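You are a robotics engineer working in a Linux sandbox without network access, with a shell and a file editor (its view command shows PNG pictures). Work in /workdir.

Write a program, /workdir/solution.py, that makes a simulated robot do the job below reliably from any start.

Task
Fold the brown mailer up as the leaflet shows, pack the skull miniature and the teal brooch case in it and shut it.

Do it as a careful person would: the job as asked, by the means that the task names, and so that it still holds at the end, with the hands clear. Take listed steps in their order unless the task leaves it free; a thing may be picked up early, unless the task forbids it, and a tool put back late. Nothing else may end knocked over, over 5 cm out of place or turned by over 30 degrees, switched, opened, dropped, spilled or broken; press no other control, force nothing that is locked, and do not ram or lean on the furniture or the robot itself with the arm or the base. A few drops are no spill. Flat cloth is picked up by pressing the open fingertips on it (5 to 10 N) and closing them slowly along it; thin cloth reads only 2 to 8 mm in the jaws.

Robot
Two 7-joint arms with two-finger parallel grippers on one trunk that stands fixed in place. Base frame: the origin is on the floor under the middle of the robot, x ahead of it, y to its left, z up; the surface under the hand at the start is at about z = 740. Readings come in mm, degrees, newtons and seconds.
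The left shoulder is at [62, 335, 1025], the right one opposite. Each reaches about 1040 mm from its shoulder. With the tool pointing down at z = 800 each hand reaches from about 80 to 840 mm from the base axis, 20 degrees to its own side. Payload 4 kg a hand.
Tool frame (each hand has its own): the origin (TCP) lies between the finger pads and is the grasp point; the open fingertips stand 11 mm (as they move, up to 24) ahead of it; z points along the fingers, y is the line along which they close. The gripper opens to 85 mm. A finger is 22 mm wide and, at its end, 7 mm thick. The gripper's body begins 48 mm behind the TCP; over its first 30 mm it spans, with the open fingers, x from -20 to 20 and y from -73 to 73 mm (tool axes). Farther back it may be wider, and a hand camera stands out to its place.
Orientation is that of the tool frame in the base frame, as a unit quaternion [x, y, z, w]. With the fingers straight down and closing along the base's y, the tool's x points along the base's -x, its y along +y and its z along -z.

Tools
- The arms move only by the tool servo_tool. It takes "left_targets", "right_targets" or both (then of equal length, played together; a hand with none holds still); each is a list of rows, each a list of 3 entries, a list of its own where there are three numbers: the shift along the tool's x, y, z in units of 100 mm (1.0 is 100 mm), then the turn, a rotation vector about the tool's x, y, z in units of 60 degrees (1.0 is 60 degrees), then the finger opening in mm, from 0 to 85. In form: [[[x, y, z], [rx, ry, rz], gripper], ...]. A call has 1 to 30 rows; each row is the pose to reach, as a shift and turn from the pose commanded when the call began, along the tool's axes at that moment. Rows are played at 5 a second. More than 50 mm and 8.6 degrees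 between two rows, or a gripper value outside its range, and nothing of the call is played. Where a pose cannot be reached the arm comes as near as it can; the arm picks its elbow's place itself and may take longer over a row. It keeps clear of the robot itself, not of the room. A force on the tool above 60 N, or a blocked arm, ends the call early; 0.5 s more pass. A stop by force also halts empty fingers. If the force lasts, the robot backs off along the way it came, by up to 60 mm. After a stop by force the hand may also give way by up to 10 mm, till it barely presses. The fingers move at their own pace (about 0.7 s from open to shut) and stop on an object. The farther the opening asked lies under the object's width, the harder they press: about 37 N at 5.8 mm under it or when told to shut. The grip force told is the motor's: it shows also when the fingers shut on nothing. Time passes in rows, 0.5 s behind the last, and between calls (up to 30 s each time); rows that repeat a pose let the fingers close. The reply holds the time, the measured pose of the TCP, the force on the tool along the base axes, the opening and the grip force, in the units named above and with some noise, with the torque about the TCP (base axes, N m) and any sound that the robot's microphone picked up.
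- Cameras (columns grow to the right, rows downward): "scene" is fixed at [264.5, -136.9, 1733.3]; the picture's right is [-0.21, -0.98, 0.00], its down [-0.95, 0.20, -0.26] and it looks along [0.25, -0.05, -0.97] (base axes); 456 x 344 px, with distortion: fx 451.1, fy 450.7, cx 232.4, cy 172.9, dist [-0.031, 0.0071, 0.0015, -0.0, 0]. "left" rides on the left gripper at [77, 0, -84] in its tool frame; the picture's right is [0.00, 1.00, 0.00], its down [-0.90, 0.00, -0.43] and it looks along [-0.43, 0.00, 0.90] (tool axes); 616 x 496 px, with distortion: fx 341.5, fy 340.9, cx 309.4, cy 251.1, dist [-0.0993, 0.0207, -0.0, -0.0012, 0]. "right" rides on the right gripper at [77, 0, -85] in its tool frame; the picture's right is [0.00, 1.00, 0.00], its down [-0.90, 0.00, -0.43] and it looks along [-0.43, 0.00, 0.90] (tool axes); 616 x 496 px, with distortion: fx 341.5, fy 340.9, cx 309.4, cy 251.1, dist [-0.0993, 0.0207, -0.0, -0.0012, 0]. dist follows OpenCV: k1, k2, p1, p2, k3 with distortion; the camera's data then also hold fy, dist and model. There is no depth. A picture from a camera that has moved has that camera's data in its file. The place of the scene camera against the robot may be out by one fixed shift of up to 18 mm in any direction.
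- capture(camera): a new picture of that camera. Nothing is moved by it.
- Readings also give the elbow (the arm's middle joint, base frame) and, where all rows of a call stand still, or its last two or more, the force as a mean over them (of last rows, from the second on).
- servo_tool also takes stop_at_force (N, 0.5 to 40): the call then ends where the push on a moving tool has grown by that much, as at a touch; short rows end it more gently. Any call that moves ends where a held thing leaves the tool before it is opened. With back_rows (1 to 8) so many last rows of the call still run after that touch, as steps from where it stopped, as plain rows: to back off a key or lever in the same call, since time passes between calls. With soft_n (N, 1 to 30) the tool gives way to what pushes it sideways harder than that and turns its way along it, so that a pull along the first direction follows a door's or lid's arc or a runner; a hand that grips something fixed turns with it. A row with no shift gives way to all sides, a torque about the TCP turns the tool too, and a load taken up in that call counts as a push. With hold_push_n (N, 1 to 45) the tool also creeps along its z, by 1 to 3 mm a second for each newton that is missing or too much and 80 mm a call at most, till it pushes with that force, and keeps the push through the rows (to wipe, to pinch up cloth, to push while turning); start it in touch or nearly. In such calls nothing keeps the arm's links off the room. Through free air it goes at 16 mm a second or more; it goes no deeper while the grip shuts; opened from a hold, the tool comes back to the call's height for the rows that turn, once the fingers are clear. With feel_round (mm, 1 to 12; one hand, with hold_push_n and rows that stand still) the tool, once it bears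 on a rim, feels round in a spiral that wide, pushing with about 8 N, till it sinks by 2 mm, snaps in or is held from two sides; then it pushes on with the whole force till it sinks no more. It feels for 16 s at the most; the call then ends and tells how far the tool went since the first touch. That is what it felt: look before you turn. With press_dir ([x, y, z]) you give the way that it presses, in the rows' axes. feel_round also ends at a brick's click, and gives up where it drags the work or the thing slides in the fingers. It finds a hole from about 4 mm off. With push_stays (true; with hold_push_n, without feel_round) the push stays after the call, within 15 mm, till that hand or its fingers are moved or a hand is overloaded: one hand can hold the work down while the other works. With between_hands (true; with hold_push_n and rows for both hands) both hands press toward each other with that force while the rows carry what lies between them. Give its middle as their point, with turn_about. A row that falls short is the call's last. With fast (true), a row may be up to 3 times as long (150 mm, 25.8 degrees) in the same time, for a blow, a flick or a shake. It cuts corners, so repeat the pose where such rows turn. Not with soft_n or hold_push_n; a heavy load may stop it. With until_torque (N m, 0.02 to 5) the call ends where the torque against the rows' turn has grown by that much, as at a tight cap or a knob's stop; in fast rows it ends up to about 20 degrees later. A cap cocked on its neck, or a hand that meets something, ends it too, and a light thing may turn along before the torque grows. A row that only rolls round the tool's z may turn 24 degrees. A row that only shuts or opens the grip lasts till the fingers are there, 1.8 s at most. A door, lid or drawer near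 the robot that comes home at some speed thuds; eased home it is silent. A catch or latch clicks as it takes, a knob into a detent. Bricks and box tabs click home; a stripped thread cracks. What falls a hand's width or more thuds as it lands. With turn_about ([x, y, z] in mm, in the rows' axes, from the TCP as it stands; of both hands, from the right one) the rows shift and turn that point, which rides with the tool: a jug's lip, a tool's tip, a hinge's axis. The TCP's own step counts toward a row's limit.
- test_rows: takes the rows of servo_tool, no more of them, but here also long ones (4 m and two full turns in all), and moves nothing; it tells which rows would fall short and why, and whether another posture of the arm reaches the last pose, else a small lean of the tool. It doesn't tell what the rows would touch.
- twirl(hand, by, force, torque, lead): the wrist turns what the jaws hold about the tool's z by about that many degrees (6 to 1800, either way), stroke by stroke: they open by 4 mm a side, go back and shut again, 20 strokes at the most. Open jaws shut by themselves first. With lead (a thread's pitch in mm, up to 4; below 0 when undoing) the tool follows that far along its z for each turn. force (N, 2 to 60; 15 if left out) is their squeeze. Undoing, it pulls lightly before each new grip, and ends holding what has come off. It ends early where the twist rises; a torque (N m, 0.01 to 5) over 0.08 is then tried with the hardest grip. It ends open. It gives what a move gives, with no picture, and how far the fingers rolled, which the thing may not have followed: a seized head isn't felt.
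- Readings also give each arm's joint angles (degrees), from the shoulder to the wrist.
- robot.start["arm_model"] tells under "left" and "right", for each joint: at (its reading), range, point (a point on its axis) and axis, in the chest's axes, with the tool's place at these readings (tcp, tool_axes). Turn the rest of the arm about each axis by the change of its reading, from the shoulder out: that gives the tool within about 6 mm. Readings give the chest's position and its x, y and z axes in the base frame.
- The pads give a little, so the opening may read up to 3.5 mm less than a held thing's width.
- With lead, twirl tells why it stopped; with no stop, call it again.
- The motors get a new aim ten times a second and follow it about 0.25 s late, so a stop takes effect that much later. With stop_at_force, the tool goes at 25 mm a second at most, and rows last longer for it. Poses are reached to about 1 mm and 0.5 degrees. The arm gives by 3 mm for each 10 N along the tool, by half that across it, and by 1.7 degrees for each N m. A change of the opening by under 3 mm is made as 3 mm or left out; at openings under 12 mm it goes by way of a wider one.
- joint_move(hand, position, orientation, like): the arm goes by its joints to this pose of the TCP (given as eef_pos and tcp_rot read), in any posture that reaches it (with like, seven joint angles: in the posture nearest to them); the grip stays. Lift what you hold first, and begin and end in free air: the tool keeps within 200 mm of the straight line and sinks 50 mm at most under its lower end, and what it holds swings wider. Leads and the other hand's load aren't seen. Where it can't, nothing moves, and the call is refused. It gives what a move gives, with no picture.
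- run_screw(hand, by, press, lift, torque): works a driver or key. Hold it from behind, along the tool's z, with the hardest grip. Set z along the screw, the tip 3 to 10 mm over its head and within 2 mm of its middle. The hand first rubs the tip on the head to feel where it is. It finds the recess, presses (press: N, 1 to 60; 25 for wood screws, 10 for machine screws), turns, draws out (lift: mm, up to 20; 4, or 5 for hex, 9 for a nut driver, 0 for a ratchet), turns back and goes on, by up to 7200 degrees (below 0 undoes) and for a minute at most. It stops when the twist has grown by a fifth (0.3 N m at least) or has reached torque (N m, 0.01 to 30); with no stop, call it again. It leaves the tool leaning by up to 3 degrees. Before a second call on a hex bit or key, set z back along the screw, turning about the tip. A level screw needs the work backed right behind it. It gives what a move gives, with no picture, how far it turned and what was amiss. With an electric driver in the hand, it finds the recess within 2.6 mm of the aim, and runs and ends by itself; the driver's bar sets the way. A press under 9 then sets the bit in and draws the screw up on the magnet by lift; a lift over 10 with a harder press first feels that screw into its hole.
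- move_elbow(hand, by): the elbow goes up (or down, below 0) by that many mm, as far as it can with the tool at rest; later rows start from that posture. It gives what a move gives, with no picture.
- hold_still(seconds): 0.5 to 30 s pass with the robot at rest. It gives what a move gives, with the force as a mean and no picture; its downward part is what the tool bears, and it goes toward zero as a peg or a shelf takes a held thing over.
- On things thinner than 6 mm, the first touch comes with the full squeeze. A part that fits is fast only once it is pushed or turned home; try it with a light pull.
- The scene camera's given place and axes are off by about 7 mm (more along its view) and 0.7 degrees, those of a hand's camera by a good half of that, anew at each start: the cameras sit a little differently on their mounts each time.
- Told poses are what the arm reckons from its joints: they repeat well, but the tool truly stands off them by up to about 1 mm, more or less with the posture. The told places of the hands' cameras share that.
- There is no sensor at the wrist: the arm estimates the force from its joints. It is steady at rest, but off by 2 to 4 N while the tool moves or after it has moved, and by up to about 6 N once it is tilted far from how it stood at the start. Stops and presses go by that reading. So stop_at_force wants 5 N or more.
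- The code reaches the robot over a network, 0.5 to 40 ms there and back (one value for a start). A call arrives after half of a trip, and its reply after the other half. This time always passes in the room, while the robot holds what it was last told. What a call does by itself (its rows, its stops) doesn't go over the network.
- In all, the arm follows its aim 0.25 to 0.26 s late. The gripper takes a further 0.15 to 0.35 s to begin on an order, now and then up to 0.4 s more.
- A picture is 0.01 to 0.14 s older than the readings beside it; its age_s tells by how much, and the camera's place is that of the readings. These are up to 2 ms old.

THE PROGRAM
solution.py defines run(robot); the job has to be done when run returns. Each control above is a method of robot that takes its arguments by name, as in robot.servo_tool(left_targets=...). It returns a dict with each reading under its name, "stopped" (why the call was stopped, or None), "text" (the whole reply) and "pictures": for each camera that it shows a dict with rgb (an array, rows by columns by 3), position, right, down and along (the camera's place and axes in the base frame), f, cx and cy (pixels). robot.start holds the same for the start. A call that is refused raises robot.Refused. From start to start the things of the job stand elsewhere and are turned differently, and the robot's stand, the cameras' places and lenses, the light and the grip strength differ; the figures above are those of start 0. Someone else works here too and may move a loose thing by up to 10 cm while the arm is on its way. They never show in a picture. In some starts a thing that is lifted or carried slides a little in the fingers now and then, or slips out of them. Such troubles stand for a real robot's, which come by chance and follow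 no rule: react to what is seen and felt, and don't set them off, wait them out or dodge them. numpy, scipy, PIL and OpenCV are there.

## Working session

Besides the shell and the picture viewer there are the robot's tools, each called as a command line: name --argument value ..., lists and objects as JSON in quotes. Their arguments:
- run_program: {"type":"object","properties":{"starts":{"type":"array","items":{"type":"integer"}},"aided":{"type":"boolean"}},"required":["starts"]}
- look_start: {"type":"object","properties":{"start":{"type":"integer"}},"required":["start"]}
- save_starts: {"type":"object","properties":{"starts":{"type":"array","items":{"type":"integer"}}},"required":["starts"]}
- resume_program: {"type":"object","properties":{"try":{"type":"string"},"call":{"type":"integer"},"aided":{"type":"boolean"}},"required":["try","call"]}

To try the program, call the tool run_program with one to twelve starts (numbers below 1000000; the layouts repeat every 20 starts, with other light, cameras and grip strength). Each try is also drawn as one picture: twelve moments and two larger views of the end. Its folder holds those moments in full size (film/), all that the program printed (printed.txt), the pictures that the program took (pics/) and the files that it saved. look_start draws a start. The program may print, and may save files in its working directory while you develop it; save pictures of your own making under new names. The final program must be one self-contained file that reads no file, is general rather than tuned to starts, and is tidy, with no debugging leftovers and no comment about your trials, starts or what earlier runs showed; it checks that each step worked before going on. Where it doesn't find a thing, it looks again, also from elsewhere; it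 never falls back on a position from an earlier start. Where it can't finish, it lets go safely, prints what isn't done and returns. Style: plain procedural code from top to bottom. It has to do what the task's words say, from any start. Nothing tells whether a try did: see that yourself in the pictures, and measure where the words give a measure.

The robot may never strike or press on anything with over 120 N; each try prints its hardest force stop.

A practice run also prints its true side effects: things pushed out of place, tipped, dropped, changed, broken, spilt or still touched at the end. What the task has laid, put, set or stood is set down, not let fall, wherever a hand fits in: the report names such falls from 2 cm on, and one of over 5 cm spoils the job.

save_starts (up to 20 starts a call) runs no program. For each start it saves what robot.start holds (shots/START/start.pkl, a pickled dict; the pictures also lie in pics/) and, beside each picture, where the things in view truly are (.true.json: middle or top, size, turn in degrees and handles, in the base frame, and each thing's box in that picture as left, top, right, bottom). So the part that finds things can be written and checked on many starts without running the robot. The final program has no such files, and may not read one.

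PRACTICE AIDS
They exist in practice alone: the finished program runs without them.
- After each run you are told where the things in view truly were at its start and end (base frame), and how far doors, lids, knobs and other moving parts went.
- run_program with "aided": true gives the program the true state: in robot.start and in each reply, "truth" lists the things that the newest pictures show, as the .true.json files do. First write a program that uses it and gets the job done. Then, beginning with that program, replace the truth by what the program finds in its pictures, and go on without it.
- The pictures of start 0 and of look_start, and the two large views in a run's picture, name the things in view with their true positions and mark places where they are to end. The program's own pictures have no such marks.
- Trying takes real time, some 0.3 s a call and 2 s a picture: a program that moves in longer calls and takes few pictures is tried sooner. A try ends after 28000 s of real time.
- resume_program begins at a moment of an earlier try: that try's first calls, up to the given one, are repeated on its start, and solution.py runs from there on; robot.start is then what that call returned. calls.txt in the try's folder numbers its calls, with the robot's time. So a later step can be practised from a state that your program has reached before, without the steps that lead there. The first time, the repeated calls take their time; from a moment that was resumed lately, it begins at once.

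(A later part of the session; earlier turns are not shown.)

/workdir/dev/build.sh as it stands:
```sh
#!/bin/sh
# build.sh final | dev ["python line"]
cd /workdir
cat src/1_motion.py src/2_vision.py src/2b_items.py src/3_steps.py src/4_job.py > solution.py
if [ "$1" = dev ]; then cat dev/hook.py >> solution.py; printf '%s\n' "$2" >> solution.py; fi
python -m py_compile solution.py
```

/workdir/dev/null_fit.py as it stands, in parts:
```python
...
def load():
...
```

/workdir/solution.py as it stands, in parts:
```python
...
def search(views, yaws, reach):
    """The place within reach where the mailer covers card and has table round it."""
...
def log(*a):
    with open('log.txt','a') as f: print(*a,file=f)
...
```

run_program --starts '[71,36513,5,65,38717,75]' --aided true

```text
start 71: the program ran to its end; ended at 61 s after 46 calls; force stops 0; side effects: none; picture: runs/078_start71/film.png
truly, at the start (base frame, mm): brown mailer middle [534.0, 82.0, 741.0], turned -112.0 degrees; skull miniature middle [486.0, -250.0, 748.0], turned -107.0 degrees; brown mailer inside top [538.0, 81.0, 743.0], turned -112.0 degrees; teal brooch case middle [557.0, -138.0, 748.0], turned 98.0 degrees; brown mailer left front ear middle [499.0, 207.0, 741.0], turned to -0.0 degrees (shut 90.0, open 0.0); brown mailer left outer wall middle [576.0, 187.0, 741.0], turned to -0.0 degrees (shut 90.0, open 0.0); brown mailer front wall middle [460.0, 112.0, 741.0], turned to 0.0 degrees (shut 90.0, open 0.0); brown mailer left wall top middle [588.0, 217.0, 741.0], turned to -0.0 degrees (shut 90.0, open 0.0); brown mailer left inner wall middle [600.0, 246.0, 741.0], turned to -0.0 degrees (shut 90.0, open 0.0); brown mailer left back ear middle [646.0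, 148.0, 741.0], turned to 0.0 degrees (shut 90.0, open 0.0); brown mailer back wall middle [609.0, 52.0, 741.0], turned to -0.0 degrees (shut 90.0, open 0.0); brown mailer right front ear middle [423.0, 16.0, 741.0], turned to -0.0 degrees (shut 90.0, open 0.0); brown mailer right outer wall middle [492.0, -22.0, 741.0], turned to -0.0 degrees (shut 90.0, open 0.0); press platen middle [598.0, 355.0, 761.0], turned 0.0 degrees; brown mailer left lid wing middle [717.0, 109.0, 741.0], turned to 0.0 degrees (shut 90.0, open 0.0); brown mailer right back ear middle [569.0, -42.0, 741.0], turned to 0.0 degrees (shut 90.0, open 0.0)
truly, at the end (base frame, mm): brown mailer middle [534.0, 82.0, 741.0], turned -112.0 degrees; skull miniature middle [486.0, -250.0, 748.0], turned -107.0 degrees; brown mailer inside top [538.0, 81.0, 743.0], turned -112.0 degrees; teal brooch case middle [588.0, -280.0, 748.0], turned 60.0 degrees; brown mailer left front ear middle [499.0, 207.0, 741.0], turned to -0.0 degrees (shut 90.0, open 0.0); brown mailer front wall middle [460.0, 112.0, 741.0], turned to 0.0 degrees (shut 90.0, open 0.0); brown mailer left outer wall middle [576.0, 187.0, 741.0], turned to -0.0 degrees (shut 90.0, open 0.0); brown mailer left wall top middle [588.0, 217.0, 741.0], turned to -0.0 degrees (shut 90.0, open 0.0); brown mailer left inner wall middle [600.0, 246.0, 741.0], turned to -0.0 degrees (shut 90.0, open 0.0); leaflet middle [781.0, -304.0, 873.0], turned -87.0 degrees; press platen middle [598.0, 355.0, 761.0], turned 0.0 degrees; brown mailer right front ear middle [423.0, 16.0, 741.0], turned to -0.0 degrees (shut 90.0, open 0.0); brown mailer left back ear middle [646.0, 148.0, 741.0], turned to 0.0 degrees (shut 90.0, open 0.0); brown mailer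 right inner wall middle [469.0, -82.0, 741.0], turned to -0.0 degrees (shut 90.0, open 0.0); brown mailer back wall middle [609.0, 52.0, 741.0], turned to -0.0 degrees (shut 90.0, open 0.0); brown mailer right back ear middle [569.0, -42.0, 741.0], turned to 0.0 degrees (shut 90.0, open 0.0)
truly, parts that move: brown mailer left front ear turns from 90 (shut) to 0 (open) degrees: -0 at the start, -0 to -0 on the way, -0 at the end; brown mailer left outer wall turns from 90 (shut) to 0 (open) degrees: -0 at the start, -0 to -0 on the way, -0 at the end; brown mailer front wall turns from 90 (shut) to 0 (open) degrees: 0 at the start, 0 to 0 on the way, 0 at the end; brown mailer left wall top turns from 90 (shut) to 0 (open) degrees: -0 at the start, -0 to -0 on the way, -0 at the end; brown mailer left inner wall turns from 90 (shut) to 0 (open) degrees: -0 at the start, -0 to -0 on the way, -0 at the end; brown mailer left back ear turns from 90 (shut) to 0 (open) degrees: 0 at the start, 0 to 0 on the way, 0 at the end; brown mailer back wall turns from 90 (shut) to 0 (open) degrees: -0 at the start, -0 to -0 on the way, -0 at the end; brown mailer right front ear turns from 90 (shut) to 0 (open) degrees: -0 at the start, -0 to -0 on the way, -0 at the end

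start 36513: the program ran to its end; ended at 49 s after 29 calls; force stops 0; side effects: none; picture: runs/078_start36513/film.png
truly, at the start (base frame, mm): brown mailer middle [561.0, 29.0, 741.0], turned -60.0 degrees; skull miniature middle [514.0, -322.0, 748.0], turned -105.0 degrees; brown mailer inside top [565.0, 31.0, 743.0], turned -60.0 degrees; teal brooch case middle [615.0, -260.0, 748.0], turned 86.0 degrees; brown mailer left wall top middle [488.0, 154.0, 741.0], turned to -0.0 degrees (shut 90.0, open 0.0); brown mailer left outer wall middle [504.0, 126.0, 741.0], turned to -0.0 degrees (shut 90.0, open 0.0); brown mailer left inner wall middle [472.0, 181.0, 741.0], turned to -0.0 degrees (shut 90.0, open 0.0); brown mailer left back ear middle [578.0, 157.0, 741.0], turned to 0.0 degrees (shut 90.0, open 0.0); brown mailer left front ear middle [441.0, 77.0, 741.0], turned to -0.0 degrees (shut 90.0, open 0.0); brown mailer left lid wing middle [652.0, 190.0, 741.0], turned to 0.0 degrees (shut 90.0, open 0.0); brown mailer back wall middle [631.0, 70.0, 741.0], turned to -0.0 degrees (shut 90.0, open 0.0); brown mailer front wall middle [492.0, -12.0, 741.0], turned to 0.0 degrees (shut 90.0, open 0.0); leaflet middle [802.0, -325.0, 873.0], turned -90.0 degrees; brown mailer lid middle [699.0, 110.0, 741.0], turned to -0.0 degrees (shut 90.0, open 0.0); press platen middle [598.0, 355.0, 761.0], turned 0.0 degrees; brown mailer right front ear middle [545.0, -99.0, 741.0], turned to -0.0 degrees (shut 90.0, open 0.0)
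truly, at the end (base frame, mm): brown mailer middle [561.0, 29.0, 741.0], turned -60.0 degrees; skull miniature middle [514.0, -322.0, 748.0], turned -105.0 degrees; brown mailer inside top [565.0, 31.0, 743.0], turned -60.0 degrees; teal brooch case middle [615.0, -260.0, 748.0], turned 86.0 degrees; brown mailer left inner wall middle [472.0, 181.0, 741.0], turned to -0.0 degrees (shut 90.0, open 0.0); brown mailer left wall top middle [488.0, 154.0, 741.0], turned to -0.0 degrees (shut 90.0, open 0.0); brown mailer left outer wall middle [504.0, 126.0, 741.0], turned to -0.0 degrees (shut 90.0, open 0.0); brown mailer left front ear middle [441.0, 77.0, 741.0], turned to -0.0 degrees (shut 90.0, open 0.0); brown mailer left back ear middle [578.0, 157.0, 741.0], turned to 0.0 degrees (shut 90.0, open 0.0); brown mailer right front ear middle [545.0, -99.0, 741.0], turned to -0.0 degrees (shut 90.0, open 0.0); press platen middle [598.0, 355.0, 761.0], turned 0.0 degrees; brown mailer right inner wall middle [651.0, -123.0, 741.0], turned to -0.0 degrees (shut 90.0, open 0.0); leaflet middle [802.0, -325.0, 873.0], turned -90.0 degrees; brown mailer left lid wing middle [652.0, 190.0, 741.0], turned to 0.0 degrees (shut 90.0, open 0.0); brown mailer right wall top middle [635.0, -96.0, 741.0], turned to -0.0 degrees (shut 90.0, open 0.0); brown mailer right outer wall middle [618.0, -68.0, 741.0], turned to -0.0 degrees (shut 90.0, open 0.0)
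truly, parts that move: brown mailer left wall top turns from 90 (shut) to 0 (open) degrees: -0 at the start, -0 to -0 on the way, -0 at the end; brown mailer left outer wall turns from 90 (shut) to 0 (open) degrees: -0 at the start, -0 to -0 on the way, -0 at the end; brown mailer left inner wall turns from 90 (shut) to 0 (open) degrees: -0 at the start, -0 to -0 on the way, -0 at the end; brown mailer left back ear turns from 90 (shut) to 0 (open) degrees: 0 at the start, 0 to 0 on the way, 0 at the end; brown mailer left front ear turns from 90 (shut) to 0 (open) degrees: -0 at the start, -0 to -0 on the way, -0 at the end; brown mailer left lid wing turns from 90 (shut) to 0 (open) degrees: 0 at the start, 0 to 0 on the way, 0 at the end; brown mailer back wall turns from 90 (shut) to 0 (open) degrees: -0 at the start, -0 to -0 on the way, -0 at the end; brown mailer front wall turns from 90 (shut) to 0 (open) degrees: 0 at the start, 0 to 0 on the way, 0 at the end

start 5: the program ran to its end; ended at 80 s after 64 calls; force stops 0; side effects: none; picture: runs/078_start5/film.png
truly, at the start (base frame, mm): brown mailer middle [527.0, 42.0, 741.0], turned -57.0 degrees; skull miniature middle [568.0, -224.0, 748.0], turned -106.0 degrees; brown mailer inside top [531.0, 45.0, 743.0], turned -57.0 degrees; teal brooch case middle [479.0, -192.0, 748.0], turned 63.0 degrees; brown mailer left back ear middle [538.0, 171.0, 741.0], turned to 0.0 degrees (shut 90.0, open 0.0); brown mailer left outer wall middle [466.0, 137.0, 741.0], turned to -0.0 degrees (shut 90.0, open 0.0); brown mailer back wall middle [595.0, 87.0, 741.0], turned to -0.0 degrees (shut 90.0, open 0.0); brown mailer left wall top middle [448.0, 164.0, 741.0], turned to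 -0.0 degrees (shut 90.0, open 0.0); brown mailer left lid wing middle [610.0, 208.0, 741.0], turned to 0.0 degrees (shut 90.0, open 0.0); brown mailer left inner wall middle [431.0, 190.0, 741.0], turned to -0.0 degrees (shut 90.0, open 0.0); brown mailer left front ear middle [405.0, 85.0, 741.0], turned to -0.0 degrees (shut 90.0, open 0.0); brown mailer lid middle [661.0, 130.0, 741.0], turned to -0.0 degrees (shut 90.0, open 0.0); brown mailer front wall middle [460.0, -1.0, 741.0], turned to 0.0 degrees (shut 90.0, open 0.0); brown mailer right back ear middle [650.0, 0.0, 741.0], turned to 0.0 degrees (shut 90.0, open 0.0); brown mailer right outer wall middle [589.0, -52.0, 741.0], turned to -0.0 degrees (shut 90.0, open 0.0); brown mailer right lid wing middle [712.0, 52.0, 741.0], turned to 0.0 degrees (shut 90.0, open 0.0)
truly, at the end (base frame, mm): brown mailer middle [527.0, 42.0, 741.0], turned -57.0 degrees; skull miniature middle [588.0, -280.0, 748.0], turned -120.0 degrees; brown mailer inside top [531.0, 45.0, 743.0], turned -57.0 degrees; teal brooch case middle [481.0, -281.0, 748.0], turned 60.0 degrees; brown mailer left inner wall middle [431.0, 190.0, 741.0], turned to -0.0 degrees (shut 90.0, open 0.0); brown mailer left wall top middle [448.0, 164.0, 741.0], turned to -0.0 degrees (shut 90.0, open 0.0); brown mailer left outer wall middle [466.0, 137.0, 741.0], turned to -0.0 degrees (shut 90.0, open 0.0); brown mailer left back ear middle [538.0, 171.0, 741.0], turned to 0.0 degrees (shut 90.0, open 0.0); leaflet middle [759.0, -313.0, 873.0], turned -99.0 degrees; brown mailer left front ear middle [405.0, 85.0, 741.0], turned to -0.0 degrees (shut 90.0, open 0.0); brown mailer left lid wing middle [610.0, 208.0, 741.0], turned to 0.0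 degrees (shut 90.0, open 0.0); press platen middle [598.0, 355.0, 761.0], turned 0.0 degrees; brown mailer back wall middle [595.0, 87.0, 741.0], turned to -0.0 degrees (shut 90.0, open 0.0); brown mailer right inner wall middle [624.0, -105.0, 741.0], turned to -0.0 degrees (shut 90.0, open 0.0); brown mailer right front ear middle [517.0, -87.0, 741.0], turned to -0.0 degrees (shut 90.0, open 0.0); brown mailer right wall top middle [607.0, -79.0, 741.0], turned to -0.0 degrees (shut 90.0, open 0.0)
truly, parts that move: brown mailer left back ear turns from 90 (shut) to 0 (open) degrees: 0 at the start, 0 to 0 on the way, 0 at the end; brown mailer left outer wall turns from 90 (shut) to 0 (open) degrees: -0 at the start, -0 to -0 on the way, -0 at the end; brown mailer back wall turns from 90 (shut) to 0 (open) degrees: -0 at the start, -0 to -0 on the way, -0 at the end; brown mailer left wall top turns from 90 (shut) to 0 (open) degrees: -0 at the start, -0 to -0 on the way, -0 at the end; brown mailer left lid wing turns from 90 (shut) to 0 (open) degrees: 0 at the start, 0 to 0 on the way, 0 at the end; brown mailer left inner wall turns from 90 (shut) to 0 (open) degrees: -0 at the start, -0 to -0 on the way, -0 at the end; brown mailer left front ear turns from 90 (shut) to 0 (open) degrees: -0 at the start, -0 to -0 on the way, -0 at the end; brown mailer lid turns from 90 (shut) to 0 (open) degrees: -0 at the start, -0 to -0 on the way, -0 at the end

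start 65: the program ran to its end; ended at 81 s after 64 calls; force stops 0; side effects: none; picture: runs/078_start65/film.png
truly, at the start (base frame, mm): brown mailer middle [527.0, 42.0, 741.0], turned -57.0 degrees; skull miniature middle [568.0, -224.0, 748.0], turned -106.0 degrees; brown mailer inside top [531.0, 45.0, 743.0], turned -57.0 degrees; teal brooch case middle [479.0, -192.0, 748.0], turned 63.0 degrees; leaflet middle [759.0, -313.0, 873.0], turned -99.0 degrees; brown mailer left back ear middle [538.0, 171.0, 741.0], turned to 0.0 degrees (shut 90.0, open 0.0); brown mailer left outer wall middle [466.0, 137.0, 741.0], turned to -0.0 degrees (shut 90.0, open 0.0); brown mailer left wall top middle [448.0, 164.0, 741.0], turned to -0.0 degrees (shut 90.0, open 0.0); brown mailer back wall middle [595.0, 87.0, 741.0], turned to -0.0 degrees (shut 90.0, open 0.0); brown mailer left inner wall middle [431.0, 190.0, 741.0], turned to -0.0 degrees (shut 90.0, open 0.0); brown mailer left lid wing middle [610.0, 208.0, 741.0], turned to 0.0 degrees (shut 90.0, open 0.0); brown mailer left front ear middle [405.0, 85.0, 741.0], turned to -0.0 degrees (shut 90.0, open 0.0); brown mailer lid middle [661.0, 130.0, 741.0], turned to -0.0 degrees (shut 90.0, open 0.0); brown mailer right inner wall middle [624.0, -105.0, 741.0], turned to -0.0 degrees (shut 90.0, open 0.0); brown mailer front wall middle [460.0, -1.0, 741.0], turned to 0.0 degrees (shut 90.0, open 0.0); brown mailer right front ear middle [517.0, -87.0, 741.0], turned to -0.0 degrees (shut 90.0, open 0.0)
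truly, at the end (base frame, mm): brown mailer middle [527.0, 42.0, 741.0], turned -57.0 degrees; skull miniature middle [588.0, -296.0, 748.0], turned -120.0 degrees; brown mailer inside top [531.0, 45.0, 743.0], turned -57.0 degrees; teal brooch case middle [480.0, -283.0, 748.0], turned 60.0 degrees; brown mailer left inner wall middle [431.0, 190.0, 741.0], turned to -0.0 degrees (shut 90.0, open 0.0); brown mailer left wall top middle [448.0, 164.0, 741.0], turned to -0.0 degrees (shut 90.0, open 0.0); brown mailer left outer wall middle [466.0, 137.0, 741.0], turned to -0.0 degrees (shut 90.0, open 0.0); brown mailer left back ear middle [538.0, 171.0, 741.0], turned to 0.0 degrees (shut 90.0, open 0.0); leaflet middle [759.0, -313.0, 873.0], turned -99.0 degrees; brown mailer left front ear middle [405.0, 85.0, 741.0], turned to -0.0 degrees (shut 90.0, open 0.0); brown mailer left lid wing middle [610.0, 208.0, 741.0], turned to 0.0 degrees (shut 90.0, open 0.0); press platen middle [598.0, 355.0, 761.0], turned 0.0 degrees; brown mailer back wall middle [595.0, 87.0, 741.0], turned to -0.0 degrees (shut 90.0, open 0.0); brown mailer right inner wall middle [624.0, -105.0, 741.0], turned to -0.0 degrees (shut 90.0, open 0.0); brown mailer right front ear middle [517.0, -87.0, 741.0], turned to -0.0 degrees (shut 90.0, open 0.0); brown mailer right wall top middle [607.0, -79.0, 741.0], turned to -0.0 degrees (shut 90.0, open 0.0)
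truly, parts that move: brown mailer left back ear turns from 90 (shut) to 0 (open) degrees: 0 at the start, 0 to 0 on the way, 0 at the end; brown mailer left outer wall turns from 90 (shut) to 0 (open) degrees: -0 at the start, -0 to -0 on the way, -0 at the end; brown mailer left wall top turns from 90 (shut) to 0 (open) degrees: -0 at the start, -0 to -0 on the way, -0 at the end; brown mailer back wall turns from 90 (shut) to 0 (open) degrees: -0 at the start, -0 to -0 on the way, -0 at the end; brown mailer left inner wall turns from 90 (shut) to 0 (open) degrees: -0 at the start, -0 to -0 on the way, -0 at the end; brown mailer left lid wing turns from 90 (shut) to 0 (open) degrees: 0 at the start, 0 to 0 on the way, 0 at the end; brown mailer left front ear turns from 90 (shut) to 0 (open) degrees: -0 at the start, -0 to -0 on the way, -0 at the end; brown mailer lid turns from 90 (shut) to 0 (open) degrees: -0 at the start, -0 to -0 on the way, -0 at the end

start 38717: the program ran to its end; ended at 67 s after 47 calls; force stops 0; side effects: none; picture: runs/078_start38717/film.png
truly, at the start (base frame, mm): brown mailer middle [524.0, 87.0, 741.0], turned -83.0 degrees; skull miniature middle [491.0, -180.0, 748.0], turned -111.0 degrees; brown mailer inside top [528.0, 87.0, 743.0], turned -83.0 degrees; teal brooch case middle [635.0, -248.0, 748.0], turned -77.0 degrees; leaflet middle [802.0, -325.0, 873.0], turned -90.0 degrees; brown mailer left front ear middle [432.0, 178.0, 741.0], turned to -0.0 degrees (shut 90.0, open 0.0); brown mailer right inner wall middle [546.0, -88.0, 741.0], turned to -0.0 degrees (shut 90.0, open 0.0); brown mailer left outer wall middle [509.0, 198.0, 741.0], turned to -0.0 degrees (shut 90.0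, open 0.0); brown mailer left wall top middle [505.0, 231.0, 741.0], turned to -0.0 degrees (shut 90.0, open 0.0); brown mailer front wall middle [444.0, 77.0, 741.0], turned to 0.0 degrees (shut 90.0, open 0.0); brown mailer left inner wall middle [501.0, 262.0, 741.0], turned to -0.0 degrees (shut 90.0, open 0.0); brown mailer right wall top middle [542.0, -57.0, 741.0], turned to -0.0 degrees (shut 90.0, open 0.0); brown mailer left back ear middle [589.0, 199.0, 741.0], turned to 0.0 degrees (shut 90.0, open 0.0); brown mailer right outer wall middle [538.0, -25.0, 741.0], turned to -0.0 degrees (shut 90.0, open 0.0); brown mailer back wall middle [604.0, 97.0, 741.0], turned to -0.0 degrees (shut 90.0, open 0.0); brown mailer right front ear middle [458.0, -25.0, 741.0], turned to -0.0 degrees (shut 90.0, open 0.0)
truly, at the end (base frame, mm): brown mailer middle [524.0, 87.0, 741.0], turned -83.0 degrees; skull miniature middle [529.0, -280.0, 748.0], turned -120.0 degrees; brown mailer inside top [528.0, 87.0, 743.0], turned -83.0 degrees; teal brooch case middle [635.0, -248.0, 748.0], turned -77.0 degrees; brown mailer left front ear middle [432.0, 178.0, 741.0], turned to -0.0 degrees (shut 90.0, open 0.0); brown mailer left wall top middle [505.0, 231.0, 741.0], turned to -0.0 degrees (shut 90.0, open 0.0); brown mailer left outer wall middle [509.0, 198.0, 741.0], turned to -0.0 degrees (shut 90.0, open 0.0); brown mailer left inner wall middle [501.0, 262.0, 741.0], turned to -0.0 degrees (shut 90.0, open 0.0); brown mailer front wall middle [444.0, 77.0, 741.0], turned to 0.0 degrees (shut 90.0, open 0.0); brown mailer left back ear middle [589.0, 199.0, 741.0], turned to 0.0 degrees (shut 90.0, open 0.0); press platen middle [598.0, 355.0, 761.0],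 turned 0.0 degrees; brown mailer back wall middle [604.0, 97.0, 741.0], turned to -0.0 degrees (shut 90.0, open 0.0); brown mailer right inner wall middle [546.0, -88.0, 741.0], turned to -0.0 degrees (shut 90.0, open 0.0); leaflet middle [802.0, -325.0, 873.0], turned -90.0 degrees; brown mailer right wall top middle [542.0, -57.0, 741.0], turned to -0.0 degrees (shut 90.0, open 0.0); brown mailer left lid wing middle [670.0, 200.0, 741.0], turned to 0.0 degrees (shut 90.0, open 0.0)
truly, parts that move: brown mailer left front ear turns from 90 (shut) to 0 (open) degrees: -0 at the start, -0 to -0 on the way, -0 at the end; brown mailer right inner wall turns from 90 (shut) to 0 (open) degrees: -0 at the start, -0 to -0 on the way, -0 at the end; brown mailer left outer wall turns from 90 (shut) to 0 (open) degrees: -0 at the start, -0 to -0 on the way, -0 at the end; brown mailer left wall top turns from 90 (shut) to 0 (open) degrees: -0 at the start, -0 to -0 on the way, -0 at the end; brown mailer front wall turns from 90 (shut) to 0 (open) degrees: 0 at the start, 0 to 0 on the way, 0 at the end; brown mailer left inner wall turns from 90 (shut) to 0 (open) degrees: -0 at the start, -0 to -0 on the way, -0 at the end; brown mailer right wall top turns from 90 (shut) to 0 (open) degrees: -0 at the start, -0 to -0 on the way, -0 at the end; brown mailer left back ear turns from 90 (shut) to 0 (open) degrees: 0 at the start, 0 to 0 on the way, 0 at the end

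start 75: the program ran to its end; ended at 61 s after 46 calls; force stops 0; side effects: none; picture: runs/078_start75/film.png
truly, at the start (base frame, mm): brown mailer middle [591.0, 65.0, 741.0], turned -80.0 degrees; skull miniature middle [518.0, -284.0, 748.0], turned -144.0 degrees; brown mailer inside top [595.0, 65.0, 743.0], turned -80.0 degrees; teal brooch case middle [501.0, -115.0, 748.0], turned -95.0 degrees; brown mailer left front ear middle [495.0, 152.0, 741.0], turned to -0.0 degrees (shut 90.0, open 0.0); brown mailer left outer wall middle [571.0, 176.0, 741.0], turned to -0.0 degrees (shut 90.0, open 0.0); brown mailer front wall middle [512.0, 51.0, 741.0], turned to 0.0 degrees (shut 90.0, open 0.0); brown mailer left wall top middle [565.0, 207.0, 741.0], turned to -0.0 degrees (shut 90.0, open 0.0); brown mailer left inner wall middle [559.0, 238.0, 741.0], turned to -0.0 degrees (shut 90.0, open 0.0); brown mailer left back ear middle [650.0, 180.0, 741.0], turned to 0.0 degrees (shut 90.0, open 0.0); brown mailer back wall middle [670.0, 79.0, 741.0], turned to -0.0 degrees (shut 90.0, open 0.0); brown mailer right front ear middle [531.0, -50.0, 741.0], turned to -0.0 degrees (shut 90.0, open 0.0); brown mailer right outer wall middle [610.0, -46.0, 741.0], turned to -0.0 degrees (shut 90.0, open 0.0); brown mailer left lid wing middle [731.0, 185.0, 741.0], turned to 0.0 degrees (shut 90.0, open 0.0); brown mailer right back ear middle [686.0, -22.0, 741.0], turned to 0.0 degrees (shut 90.0, open 0.0); brown mailer lid middle [748.0, 93.0, 741.0], turned to -0.0 degrees (shut 90.0, open 0.0)
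truly, at the end (base frame, mm): brown mailer middle [591.0, 65.0, 741.0], turned -80.0 degrees; skull miniature middle [518.0, -284.0, 748.0], turned -144.0 degrees; brown mailer inside top [595.0, 65.0, 743.0], turned -80.0 degrees; teal brooch case middle [588.0, -364.0, 748.0], turned -120.0 degrees; brown mailer left front ear middle [495.0, 152.0, 741.0], turned to -0.0 degrees (shut 90.0, open 0.0); brown mailer left inner wall middle [559.0, 238.0, 741.0], turned to -0.0 degrees (shut 90.0, open 0.0); brown mailer left wall top middle [565.0, 207.0, 741.0], turned to -0.0 degrees (shut 90.0, open 0.0); brown mailer left outer wall middle [571.0, 176.0, 741.0], turned to -0.0 degrees (shut 90.0, open 0.0); brown mailer front wall middle [512.0, 51.0, 741.0], turned to 0.0 degrees (shut 90.0, open 0.0); press platen middle [598.0, 355.0, 761.0], turned 0.0 degrees; brown mailer right inner wall middle [622.0, -109.0, 741.0], turned to -0.0 degrees (shut 90.0, open 0.0); leaflet middle [802.0, -325.0, 873.0], turned -90.0 degrees; brown mailer left back ear middle [650.0, 180.0, 741.0], turned to 0.0 degrees (shut 90.0, open 0.0); brown mailer right wall top middle [616.0, -78.0, 741.0], turned to -0.0 degrees (shut 90.0, open 0.0); brown mailer right front ear middle [531.0, -50.0, 741.0], turned to -0.0 degrees (shut 90.0, open 0.0); brown mailer right outer wall middle [610.0, -46.0, 741.0], turned to -0.0 degrees (shut 90.0, open 0.0)
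truly, parts that move: brown mailer left front ear turns from 90 (shut) to 0 (open) degrees: -0 at the start, -0 to -0 on the way, -0 at the end; brown mailer left outer wall turns from 90 (shut) to 0 (open) degrees: -0 at the start, -0 to -0 on the way, -0 at the end; brown mailer front wall turns from 90 (shut) to 0 (open) degrees: 0 at the start, 0 to 0 on the way, 0 at the end; brown mailer left wall top turns from 90 (shut) to 0 (open) degrees: -0 at the start, -0 to -0 on the way, -0 at the end; brown mailer left inner wall turns from 90 (shut) to 0 (open) degrees: -0 at the start, -0 to -0 on the way, -0 at the end; brown mailer left back ear turns from 90 (shut) to 0 (open) degrees: 0 at the start, 0 to 0 on the way, 0 at the end; brown mailer back wall turns from 90 (shut) to 0 (open) degrees: -0 at the start, -0 to -0 on the way, -0 at the end; brown mailer right front ear turns from 90 (shut) to 0 (open) degrees: -0 at the start, -0 to -0 on the way, -0 at the end
```

```bash
cd /workdir; python - <<'E'
import pickle,glob,numpy as np,re
for f in sorted(glob.glob('runs/078_start*/calls.pkl')):
    C=pickle.load(open(f,'rb')); log=open(f.replace('calls.pkl','log.txt')).read()
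    lane=float(re.search(r'lane (\S+)',log).group(1))
    print(f.split('/')[1],lane,C[0][2],C[0][4]['right_elbow'],C[0][4]['stopped'],[round(r['right_elbow'][1]) for n,t,_,kw,r in C[1:] if ('right_targets' in kw or kw.get('hand')=='right')][:12], 'min',min(r['right_elbow'][1] for *_,r in C),'LEANT' if 'leant' in log else '')
    print('   ',log.split('\n')[1][:150])
E
dev/build.sh final; awk 'length>120' solution.py | wc -l; wc -l solution.py; python -m pyflakes solution.py 2>&1 | head; cp solution.py /tmp/final_d.py; cp -r src /tmp/src_078
```

```text
078_start36513 66.0 move_elbow [247.2, -375.2, 1399.0] None [-352, -271, -131, -203, -160, -232, -347, -258, -320] min -375.2 
      ! 1 ['right hand out of reach, approached as far as the arm can: row 1']
078_start38717 66.0 move_elbow [239.3, -364.0, 1404.0] None [-346, -273, -131, -200, -161, -233, -346, -257, -319, -285, -285, -264] min -364.0 
      ! 1 ['right hand out of reach, approached as far as the arm can: row 1']
078_start5 66.0 move_elbow [173.3, -342.1, 1430.1] None [-204, -146, -219, -175, -248, -366, -271, -335, -300, -301, -280, -270] min -365.8 
      ! 1 ['right hand out of reach, approached as far as the arm can: row 1']
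078_start65 66.0 move_elbow [276.1, -365.9, 1384.1] None [-191, -135, -207, -165, -237, -353, -263, -325, -299, -299, -273, -263] min -365.9 
      ! 1 ['right hand out of reach, approached as far as the arm can: row 1']
078_start71 66.0 move_elbow [175.0, -350.9, 1429.1] None [-207, -151, -226, -178, -252, -373, -277, -341, -327, -328, -314, -304] min -373.0 
      ! 1 ['right hand out of reach, approached as far as the arm can: row 1']
078_start75 66.0 move_elbow [194.8, -343.0, 1423.0] None [-205, -148, -223, -176, -250, -371, -275, -340, -295, -296, -276, -268] min -400.1 
      ! 1 ['right hand out of reach, approached as far as the arm can: row 1']
0
1449 solution.py
python3.13: No module named pyflakes
```

```bash
cd /workdir; cat src/2_vision.py
```

```text
# ---------------------------------------------------------------- pictures

MAP_FROM, MAP_TO = np.array([300, -640]), np.array([900, 560])     # part of the table that is mapped


def project(view, points, mount=None):
    """Pixels of points in the base frame; `mount` is how far the camera sits off its given place."""
    mount = S.mount[view.h] if mount is None else mount
    local = (points - view.position) @ view.axes - mount[:3]
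    local = local @ Rotation.from_rotvec(mount[3:], degrees=True).as_matrix()
    x, y = np.moveaxis(np.clip(local[..., :2] / np.maximum(local[..., 2:], 1), -1.5, 1.5), -1, 0)
    k1, k2, p1, p2, k3 = view.dist
    r2 = x * x + y * y
    radial = 1 + k1 * r2 + k2 * r2 ** 2 + k3 * r2 ** 3
    return np.stack([view.f * (x * radial + 2 * p1 * x * y + p2 * (r2 + 2 * x * x)) + view.cx,
                     view.fy * (y * radial + 2 * p2 * x * y + p1 * (r2 + 2 * y * y)) + view.cy], -1)


def sample(layer, pixels, outside=0.0):
    pixels = pixels.astype(np.float32)
    return cv2.remap(layer, pixels[..., 0], pixels[..., 1], cv2.INTER_LINEAR, borderValue=(outside,) * 3)


def map_points(step):
    x, y = np.meshgrid(*(np.arange(a, b, step) for a, b in zip(MAP_FROM, MAP_TO)), indexing='ij')
    return np.dstack([x, y, np.full(x.shape, S.table)])


def ramp(value, zero, one):
    return np.clip((value - zero) / (one - zero), 0, 1).astype(np.float32)


def analyse(h, picture):
    """A picture as layers that tell its colours against the table's own: brown card is warmer."""
    view = SimpleNamespace(h=h, **picture)
    view.axes = np.column_stack([view.right, view.down, view.along])
    logs = np.log(cv2.GaussianBlur(view.rgb.astype(np.float32), (0, 0), 0.9) + 4)
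    red, green, blue = np.moveaxis(logs, 2, 0)
    layers = np.dstack([green, (red - blue) / 0.24, red - 1.9 * green + 0.9 * blue])
    points = map_points(6)
    seen = sample(layers, project(view, points))[np.abs(points[..., 0] - 530) < 100]
    seen = seen[seen[:, 0] > max(3.5, seen[:, 0].max() - 0.9)]
    if len(seen) < 30:
        raise Trouble('the camera does not see the table')
    levels = np.arange(-1, 4, 0.05)
    counts = (np.abs(seen[:, 1] - levels[:, None]) < 0.15).sum(1)
    S.tints[h].append(levels[np.argmax(counts > 0.3 * counts.max())])
    level = np.median(S.tints[h])
    for _ in range(4):
        apart = np.abs(seen[:, 1] - level)
        plain = np.median(seen[apart < apart.min() + 0.35], axis=0)
        level = plain[1]
    view.light, view.warm, view.red = (layer.copy() for layer in np.moveaxis(layers - plain, 2, 0))
    view.table = ramp(np.abs(view.warm), 0.6, 0.4) * ramp(np.abs(view.red), 0.09, 0.05) * ramp(view.light, -1.2, -0.9)
    view.card = ramp(view.warm, 0.5, 0.7) * ramp(np.abs(view.red), 0.14, 0.08) * ramp(view.light, -2, -1.6)
    return view


# ---------------------------------------------------------------- seeing the mailer

def build_panels():
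    """For each panel its parent, a point and the direction of its crease, and its flat outline."""
    def both(half):
        return half + [(-u, v) for u, v in half[::-1]]

    ear = [(80, 54), (123, 54), (125.5, 57), (125.5, 90), (102, 106), (80, 106)]
    wing = [(71.5, 111), (80, 112.5), (90, 117.5), (100, 125.5), (110, 138), (120, 154), (120, 185), (71.5, 201.5)]
    panels = {'floor': (None, 0 * U, U, both([(83.2, -DEPTH), (83.2, DEPTH)])),
              'front wall': ('floor', -DEPTH * V, -U, both([(80, -108.7), (80, -DEPTH)])),
              'back wall': ('floor', DEPTH * V, U, both([(80, DEPTH), (80, 109.5)])),
              'lid': ('back wall', 109.5 * V, U, both([(71.5, 109.5), (71.5, 208.9)])),
              'tuck flap': ('lid', 208.9 * V, U, both([(67, 208.9), (67, 240), (61, 254), (47, 260)]))}
    for h, s in SIDE.items():
        for name, parent, outline in (
                ('front ear', 'front wall', [(u, -v) for u, v in ear]), ('back ear', 'back wall', ear),
                ('wing', 'lid', wing),
                ('outer wall', 'floor', [(83.2, -52.5), (141.3, -52.5), (141.3, 52.5), (83.2, 52.5)]),
                ('wall top', h + ' outer wall', [(141.3, -48.5), (148.2, -48.5), (148.2, 48.5), (141.3, 48.5)]),
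                ('inner wall', h + ' wall top', [(148.2, -48), (202.2, -45), (202.2, 45), (148.2, 48)])):
            panels[f'{h} {name}'] = (parent, s * outline[0][0] * U, -s * V, [(s * u, v) for u, v in outline])
    return panels


PANELS = build_panels()
CREASE_RANGES = {'wall': (0, 150), 'ear': (-42, 120), 'lid': (-18, 90), 'flap': (0, 108)}


def panel_rims(angles):
    """For each panel, points along its rim on both faces, and the way out of it at each."""
    frames, rims = {None: (np.eye(3), CARD / 2 * UP)}, {}
    for name, (parent, crease, axis, outline) in PANELS.items():
        axes, origin = frames[parent]
        fold = turn(axis, angles.get(name, 0))
        axes, origin = frames[name] = axes @ fold, origin + axes @ (crease - fold @ crease)
        corners = np.c_[outline, np.zeros(len(outline))]
        points, ways = [], []
        for a, b in zip(corners, np.roll(corners, -1, 0)):
            count = int(np.linalg.norm(b - a) / 6) + 1
            points.append(np.linspace(a, b, 2 * count + 1)[1::2])
            ways += [unit(b - a)] * count
        faces = np.array([-CARD / 2 * UP, CARD / 2 * UP])[:, None]
        rims[name] = SimpleNamespace(points=(np.vstack(points) + faces) @ axes.T + origin,
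                                     along=np.array(ways) @ axes.T,
                                     corners=(corners + faces).reshape(-1, 3) @ axes.T + origin)
    return rims


def placed(place, points):
    return points @ turn(UP, place[2]).T + (place[0], place[1], S.table)


def fill(shape, polygons):
    mask = np.zeros(shape, np.uint8)
    for polygon in polygons:
        cv2.fillConvexPoly(mask, cv2.convexHull(np.round(polygon * 8).astype(np.int32)), 1, shift=3)
    return mask.astype(np.float32)


def silhouette(view, place, rims):
    return fill(view.light.shape, [project(view, placed(place, np.vstack([*rim.points, rim.corners])))
                                   for rim in rims.values()])


def search(views, yaws, reach):
    """The place within reach where the mailer covers card and has table round it."""
    rims, step, half = panel_rims(S.angles), 4, 75
    points = map_points(step)
    near = np.linalg.norm(points[..., :2] - S.place[:2], axis=2) < reach
    evidence = [sample(view.card - view.table, project(view, points)) for view in views]
    best = (-np.inf, S.place)
    for yaw in yaws:
        score = 0
        for view, layer in zip(views, evidence):
            shadows = []
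            for rim in rims.values():
                rays = placed((*S.place[:2], yaw), rim.corners) - view.position
                ground = view.position + rays * (S.table - view.position[2]) / np.minimum(rays[:, 2:], -30)
                shadows.append((ground[:, :2] - S.place[:2])[:, ::-1] / step + half)
            inside = fill((2 * half + 1,) * 2, shadows)
            kernel = 2 * inside - cv2.dilate(inside, np.ones((11, 11)))
            score = score + near * cv2.filter2D(layer, -1, kernel, borderType=cv2.BORDER_CONSTANT)
        cell = np.array(np.unravel_index(score.argmax(), score.shape))
        best = max(best, (score.max(), np.r_[MAP_FROM + step * cell, yaw]), key=lambda b: b[0])
    return best[1]


def outer_rim(view, place, rim):
    """A panel's rim on whichever face is seen outermost, and the outward normals in the picture."""
    pixels = project(view, placed(place, rim.points))
    tangent = project(view, placed(place, rim.points[0] + rim.along)) - pixels[0]
    normals = tangent[:, ::-1] * (1, -1) / np.maximum(np.linalg.norm(tangent, axis=1, keepdims=True), 1e-6)
    normals *= np.sign(((pixels.mean(0) - pixels.mean((0, 1))) * normals).sum(1, keepdims=True))
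    return rim.points[(pixels * normals).sum(2).argmax(0), np.arange(len(normals))], normals


def fit_crease(views, name):
    """Find how far a crease is folded: the mailer must cover card, and the panel's rim must show."""
    def score(angle):
        rims, total = panel_rims({**S.angles, name: angle}), -2 * abs(angle - S.angles[name])
        for view in [view for view in views if view.h in name] or views:
            points, normals = outer_rim(view, S.place, rims[name])
            across = project(view, placed(S.place, points))[:, None] + np.arange(-5, 2)[:, None] * normals[:, None]
            total += 600 * ramp(np.ptp(sample(view.light, across), axis=1), 0, 0.4).mean()
            total += (silhouette(view, S.place, rims) * (1.3 * view.card - 0.7 * view.table - 0.3)).sum()
        return total

    first, last = CREASE_RANGES[name.split()[-1]]
    coarse = max(np.arange(first, last + 1, 6), key=score)
    S.angles[name] = max(coarse + np.arange(-4, 5, 2), key=score)


def find_edges(view, place, rims, names, reach):
    """Where the outline of these panels truly lies: model points, image normals and pixels found."""
    points, normals = map(np.vstack, zip(*(outer_rim(view, place, rims[name]) for name in names)))
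    offsets = np.arange(-reach - 4, reach + 5)
    lines = project(view, placed(place, points))[:, None] + offsets[:, None] * normals[:, None]
    free = sample(silhouette(view, place, rims), lines, 1)[:, reach + 6:reach + 11].max(1) < 0.1
    warm = sample(np.clip(view.warm, 0, 1.3), lines)
    card, table = (sliding_window_view(sample(layer, lines), 3, 1).mean(2) for layer in (view.card, view.table))
    drops = sliding_window_view(-np.diff(warm), 8, 1)
    score = drops @ np.hanning(10)[1:-1] * (card[:, :-6] > 0.5) * (table[:, 6:] > 0.5)
    rows, best = np.arange(len(points)), (score - 0.01 * np.abs(offsets[4:-4])).argmax(1)
    weights = np.maximum(drops[rows, best], 0) ** 2 + 1e-9
    shift = weights @ np.arange(-3.5, 4) / weights.sum(1)
    good = free & (score[rows, best] > 0.35)
    return points[good], normals[good], (lines[rows, best + 4] + shift[:, None] * normals)[good]


def fit_outline(views, place, names, calibrate=False):
    """Refine the mailer's place, and the cameras' too if asked. Tells how many edge points agree."""
    rims, hands = panel_rims(S.angles), sorted({view.h for view in views}) if calibrate else []
    start = np.array(place, float)

    def misses(x, edges):
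        mounts = dict(zip(hands, x[3:].reshape(-1, 6)))
        return [((project(view, placed(x, points), mounts.get(view.h)) - pixels) * normals).sum(1)
                for view, (points, normals, pixels) in zip(views, edges)]

    def residuals(x, edges, scale):
        miss = np.concatenate(misses(x, edges))
        priors = x[3:].reshape(-1, 6) / (1, 1, 1.5, 0.1, 0.1, 0.08)
        return np.r_[miss / (1 + (miss / scale) ** 2) ** 0.35, priors.ravel(), (x[:3] - start) / 20]

    for reach in (14, 7, 3):
        edges = [find_edges(view, place, rims, names, reach) for view in views]
        x = np.concatenate([place] + [S.mount[h] for h in hands])
        x = least_squares(residuals, x, args=(edges, reach / 3), max_nfev=15).x
        place = x[:3]
        S.mount.update(zip(hands, x[3:].reshape(-1, 6)))
    return place, (np.abs(np.concatenate(misses(x, edges))) < 1.5).sum()


def locate(views, creases):
    """Update the mailer's place and the angles of these creases. False if it is not seen well."""
    flat = not any(S.angles.values())
    steady = [name for name in PANELS if flat or re.search('floor|front wall|outer|top|inner', name)]
    for name in creases:
        fit_crease(views, name)
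    guesses = S.place, search(views, S.place[2] + np.arange(-32, 33, 4), 140)
    place, agreeing = max((fit_outline(views, guess, steady) for guess in guesses), key=lambda fit: fit[1])
    if agreeing < 30:
        return False
    if S.holder and S.reply[S.holder + '_opening'] > CARD / 3:      # in the jaws it can only slide sideways
        place = S.place + S.axes[:, 0] * (S.axes[:, 0] @ (place - S.place))
    set_frame(*place[:2], wrap(place[2]))
    for name in creases:
        fit_crease(views, name)
    return True


def free_table(views):
    """A map (4 mm cells) of where any view shows bare table; stains and crumbs count as such."""
    bare = np.max([sample(view.table, project(view, map_points(4))) for view in views], axis=0)
    return cv2.medianBlur((bare > 0.5).astype(np.uint8), 5)


def measure_table(views):
    """Find the table's front edge, and a lane for the work that is clear of what stands to the left."""
    points, bare = map_points(4), free_table([view for view in views if view.position[0] > 520])
    x, y = points[:, 0, 0], points[0, :, 1]
    blank = fill(bare.shape, [(placed(S.place, rim.corners)[:, :2] - MAP_FROM)[:, ::-1] / 4
                              for rim in panel_rims({}).values()])
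    blank = cv2.dilate(blank, np.ones((5, 5))) > 0
    beside = ~blank & (np.abs(y - S.place[1]) < 300)
    share = (bare * beside).sum(1) / beside.sum(1)
    S.edge = x[np.argmax(share > 0.5 * share.max())] - 2
    taken = 1 - (bare | blank)[(x > S.edge + 20) & (x < S.edge + 300)].mean(0)
    S.lane = min(80, y[np.argmax((taken > 0.4) & (y > S.place[1]) | (y > 400))] - 250)
```

```bash
cd /workdir; python - <<'E'
import pickle,glob,numpy as np,re
from scipy.spatial.transform import Rotation
np.set_printoptions(precision=2,suppress=True,linewidth=200)
for f in sorted(glob.glob('runs/078_start*/calls.pkl'))+sorted(glob.glob('runs/077_start4*/calls.pkl'))[:3]:
    C=pickle.load(open(f,'rb')); s0=pickle.load(open(f.replace('calls.pkl','state_0.pkl'),'rb'))
    r=C[0][4]
    d=lambda aim,r:(np.array(r['right_eef_pos'])-aim[0], round(np.degrees((Rotation.from_matrix(aim[1]).inv()*Rotation.from_quat(r['right_tcp_rot'])).magnitude()),2))
    fs=sorted(glob.glob(f.replace('calls.pkl','state_*.pkl')),key=lambda x:int(x.split('_')[-1][:-4])); n=int(fs[1].split('_')[-1][:-4]); s1=pickle.load(open(fs[1],'rb'))
    r1=[c for c in C if c[0]<=n][-1][4]
    print(f.split('/')[1],*d(s0['aim']['right'],r),'| after survey',*d(s1['aim']['right'],r1))
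print(C[0][4]['text'][-300:]); C=pickle.load(open('runs/078_start71/calls.pkl','rb')); print(C[0][4]['text'])
E
```

```text
078_start36513 [0.1 0.2 0. ] 0.0 | after survey [ 0.5  -0.48  0.39] 0.55
078_start38717 [0.  0.2 0. ] 0.0 | after survey [0.   0.12 0.29] 0.12
078_start5 [-0.1  0.   0. ] 0.11 | after survey [-0.3   0.42  0.49] 0.26
078_start65 [0.  0.  0.4] 0.0 | after survey [ 0.5  -0.48  0.39] 0.27
078_start71 [0.  0.1 0. ] 0.11 | after survey [0.1  0.22 0.09] 0.23
078_start75 [-0.2  0.3  0.1] 0.0 | after survey [-0.4   0.12  0.69] 0.27
077_start44 [ 0.1  0.  -0.1] 0.0 | after survey [ 0.1  -0.18  0.39] 0.44
077_start45 [ 0.1  0.  -0.1] 0.0 | after survey [-0.5  -0.38  0.29] 0.37
077_start46 [-0.1 -0.1  0. ] 0.0 | after survey [-0.2  -0.28 -0.01] 0.14
ning: 85.1
right_finger_force: 0.1
right_joint angles: [34.4, 24.8, 71.0, 91.4, -23.7, 80.8, -141.2]
right_elbow: [216.0, -234.9, 1404.0]
left joints allow a turn about the tool's z of: [10.0, -360.0]
chest position: [0.0, -0.0, 1024.8]
chest axes: [[1.0, 0.0, 0.0], [0.0, 1.0, 0.0], [0.0, 0.0, 1.0]]
t: 2.7
left_eef_pos: [519.0, 161.6, 1031.0]
left_tcp_rot: [0.0, 1.0, 0.0, 0.0]
left_contact_force: [0.0, -0.1, 0.1]
left_ft_torque: [-0.11, -0.01, 0.03]
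left_opening: 85.3
left_finger_force: 0.0
left_joint angles: [4.1, 28.0, -26.4, 75.6, 12.3, 79.3, 150.0]
left_elbow: [254.9, 322.0, 1397.8]
right_eef_pos: [471.8, -269.9, 1052.6]
right_tcp_rot: [0.0, 1.0, 0.0, 0.001]
right_contact_force: [-0.5, -0.7, -0.7]
right_ft_torque: [0.06, -0.07, 0.06]
right_opening: 85.3
right_finger_force: 0.1
right_joint angles: [-7.4, 16.4, -21.0, 87.1, 6.0, 77.5, 165.9]
right_elbow: [175.0, -350.9, 1429.1]
right hand out of reach, approached as far as the arm can: row 1
chest position: [0.1, -0.2, 1024.7]
chest axes: [[1.0, 0.0, 0.0], [0.0, 1.0, 0.0], [0.0, 0.0, 1.0]]
```

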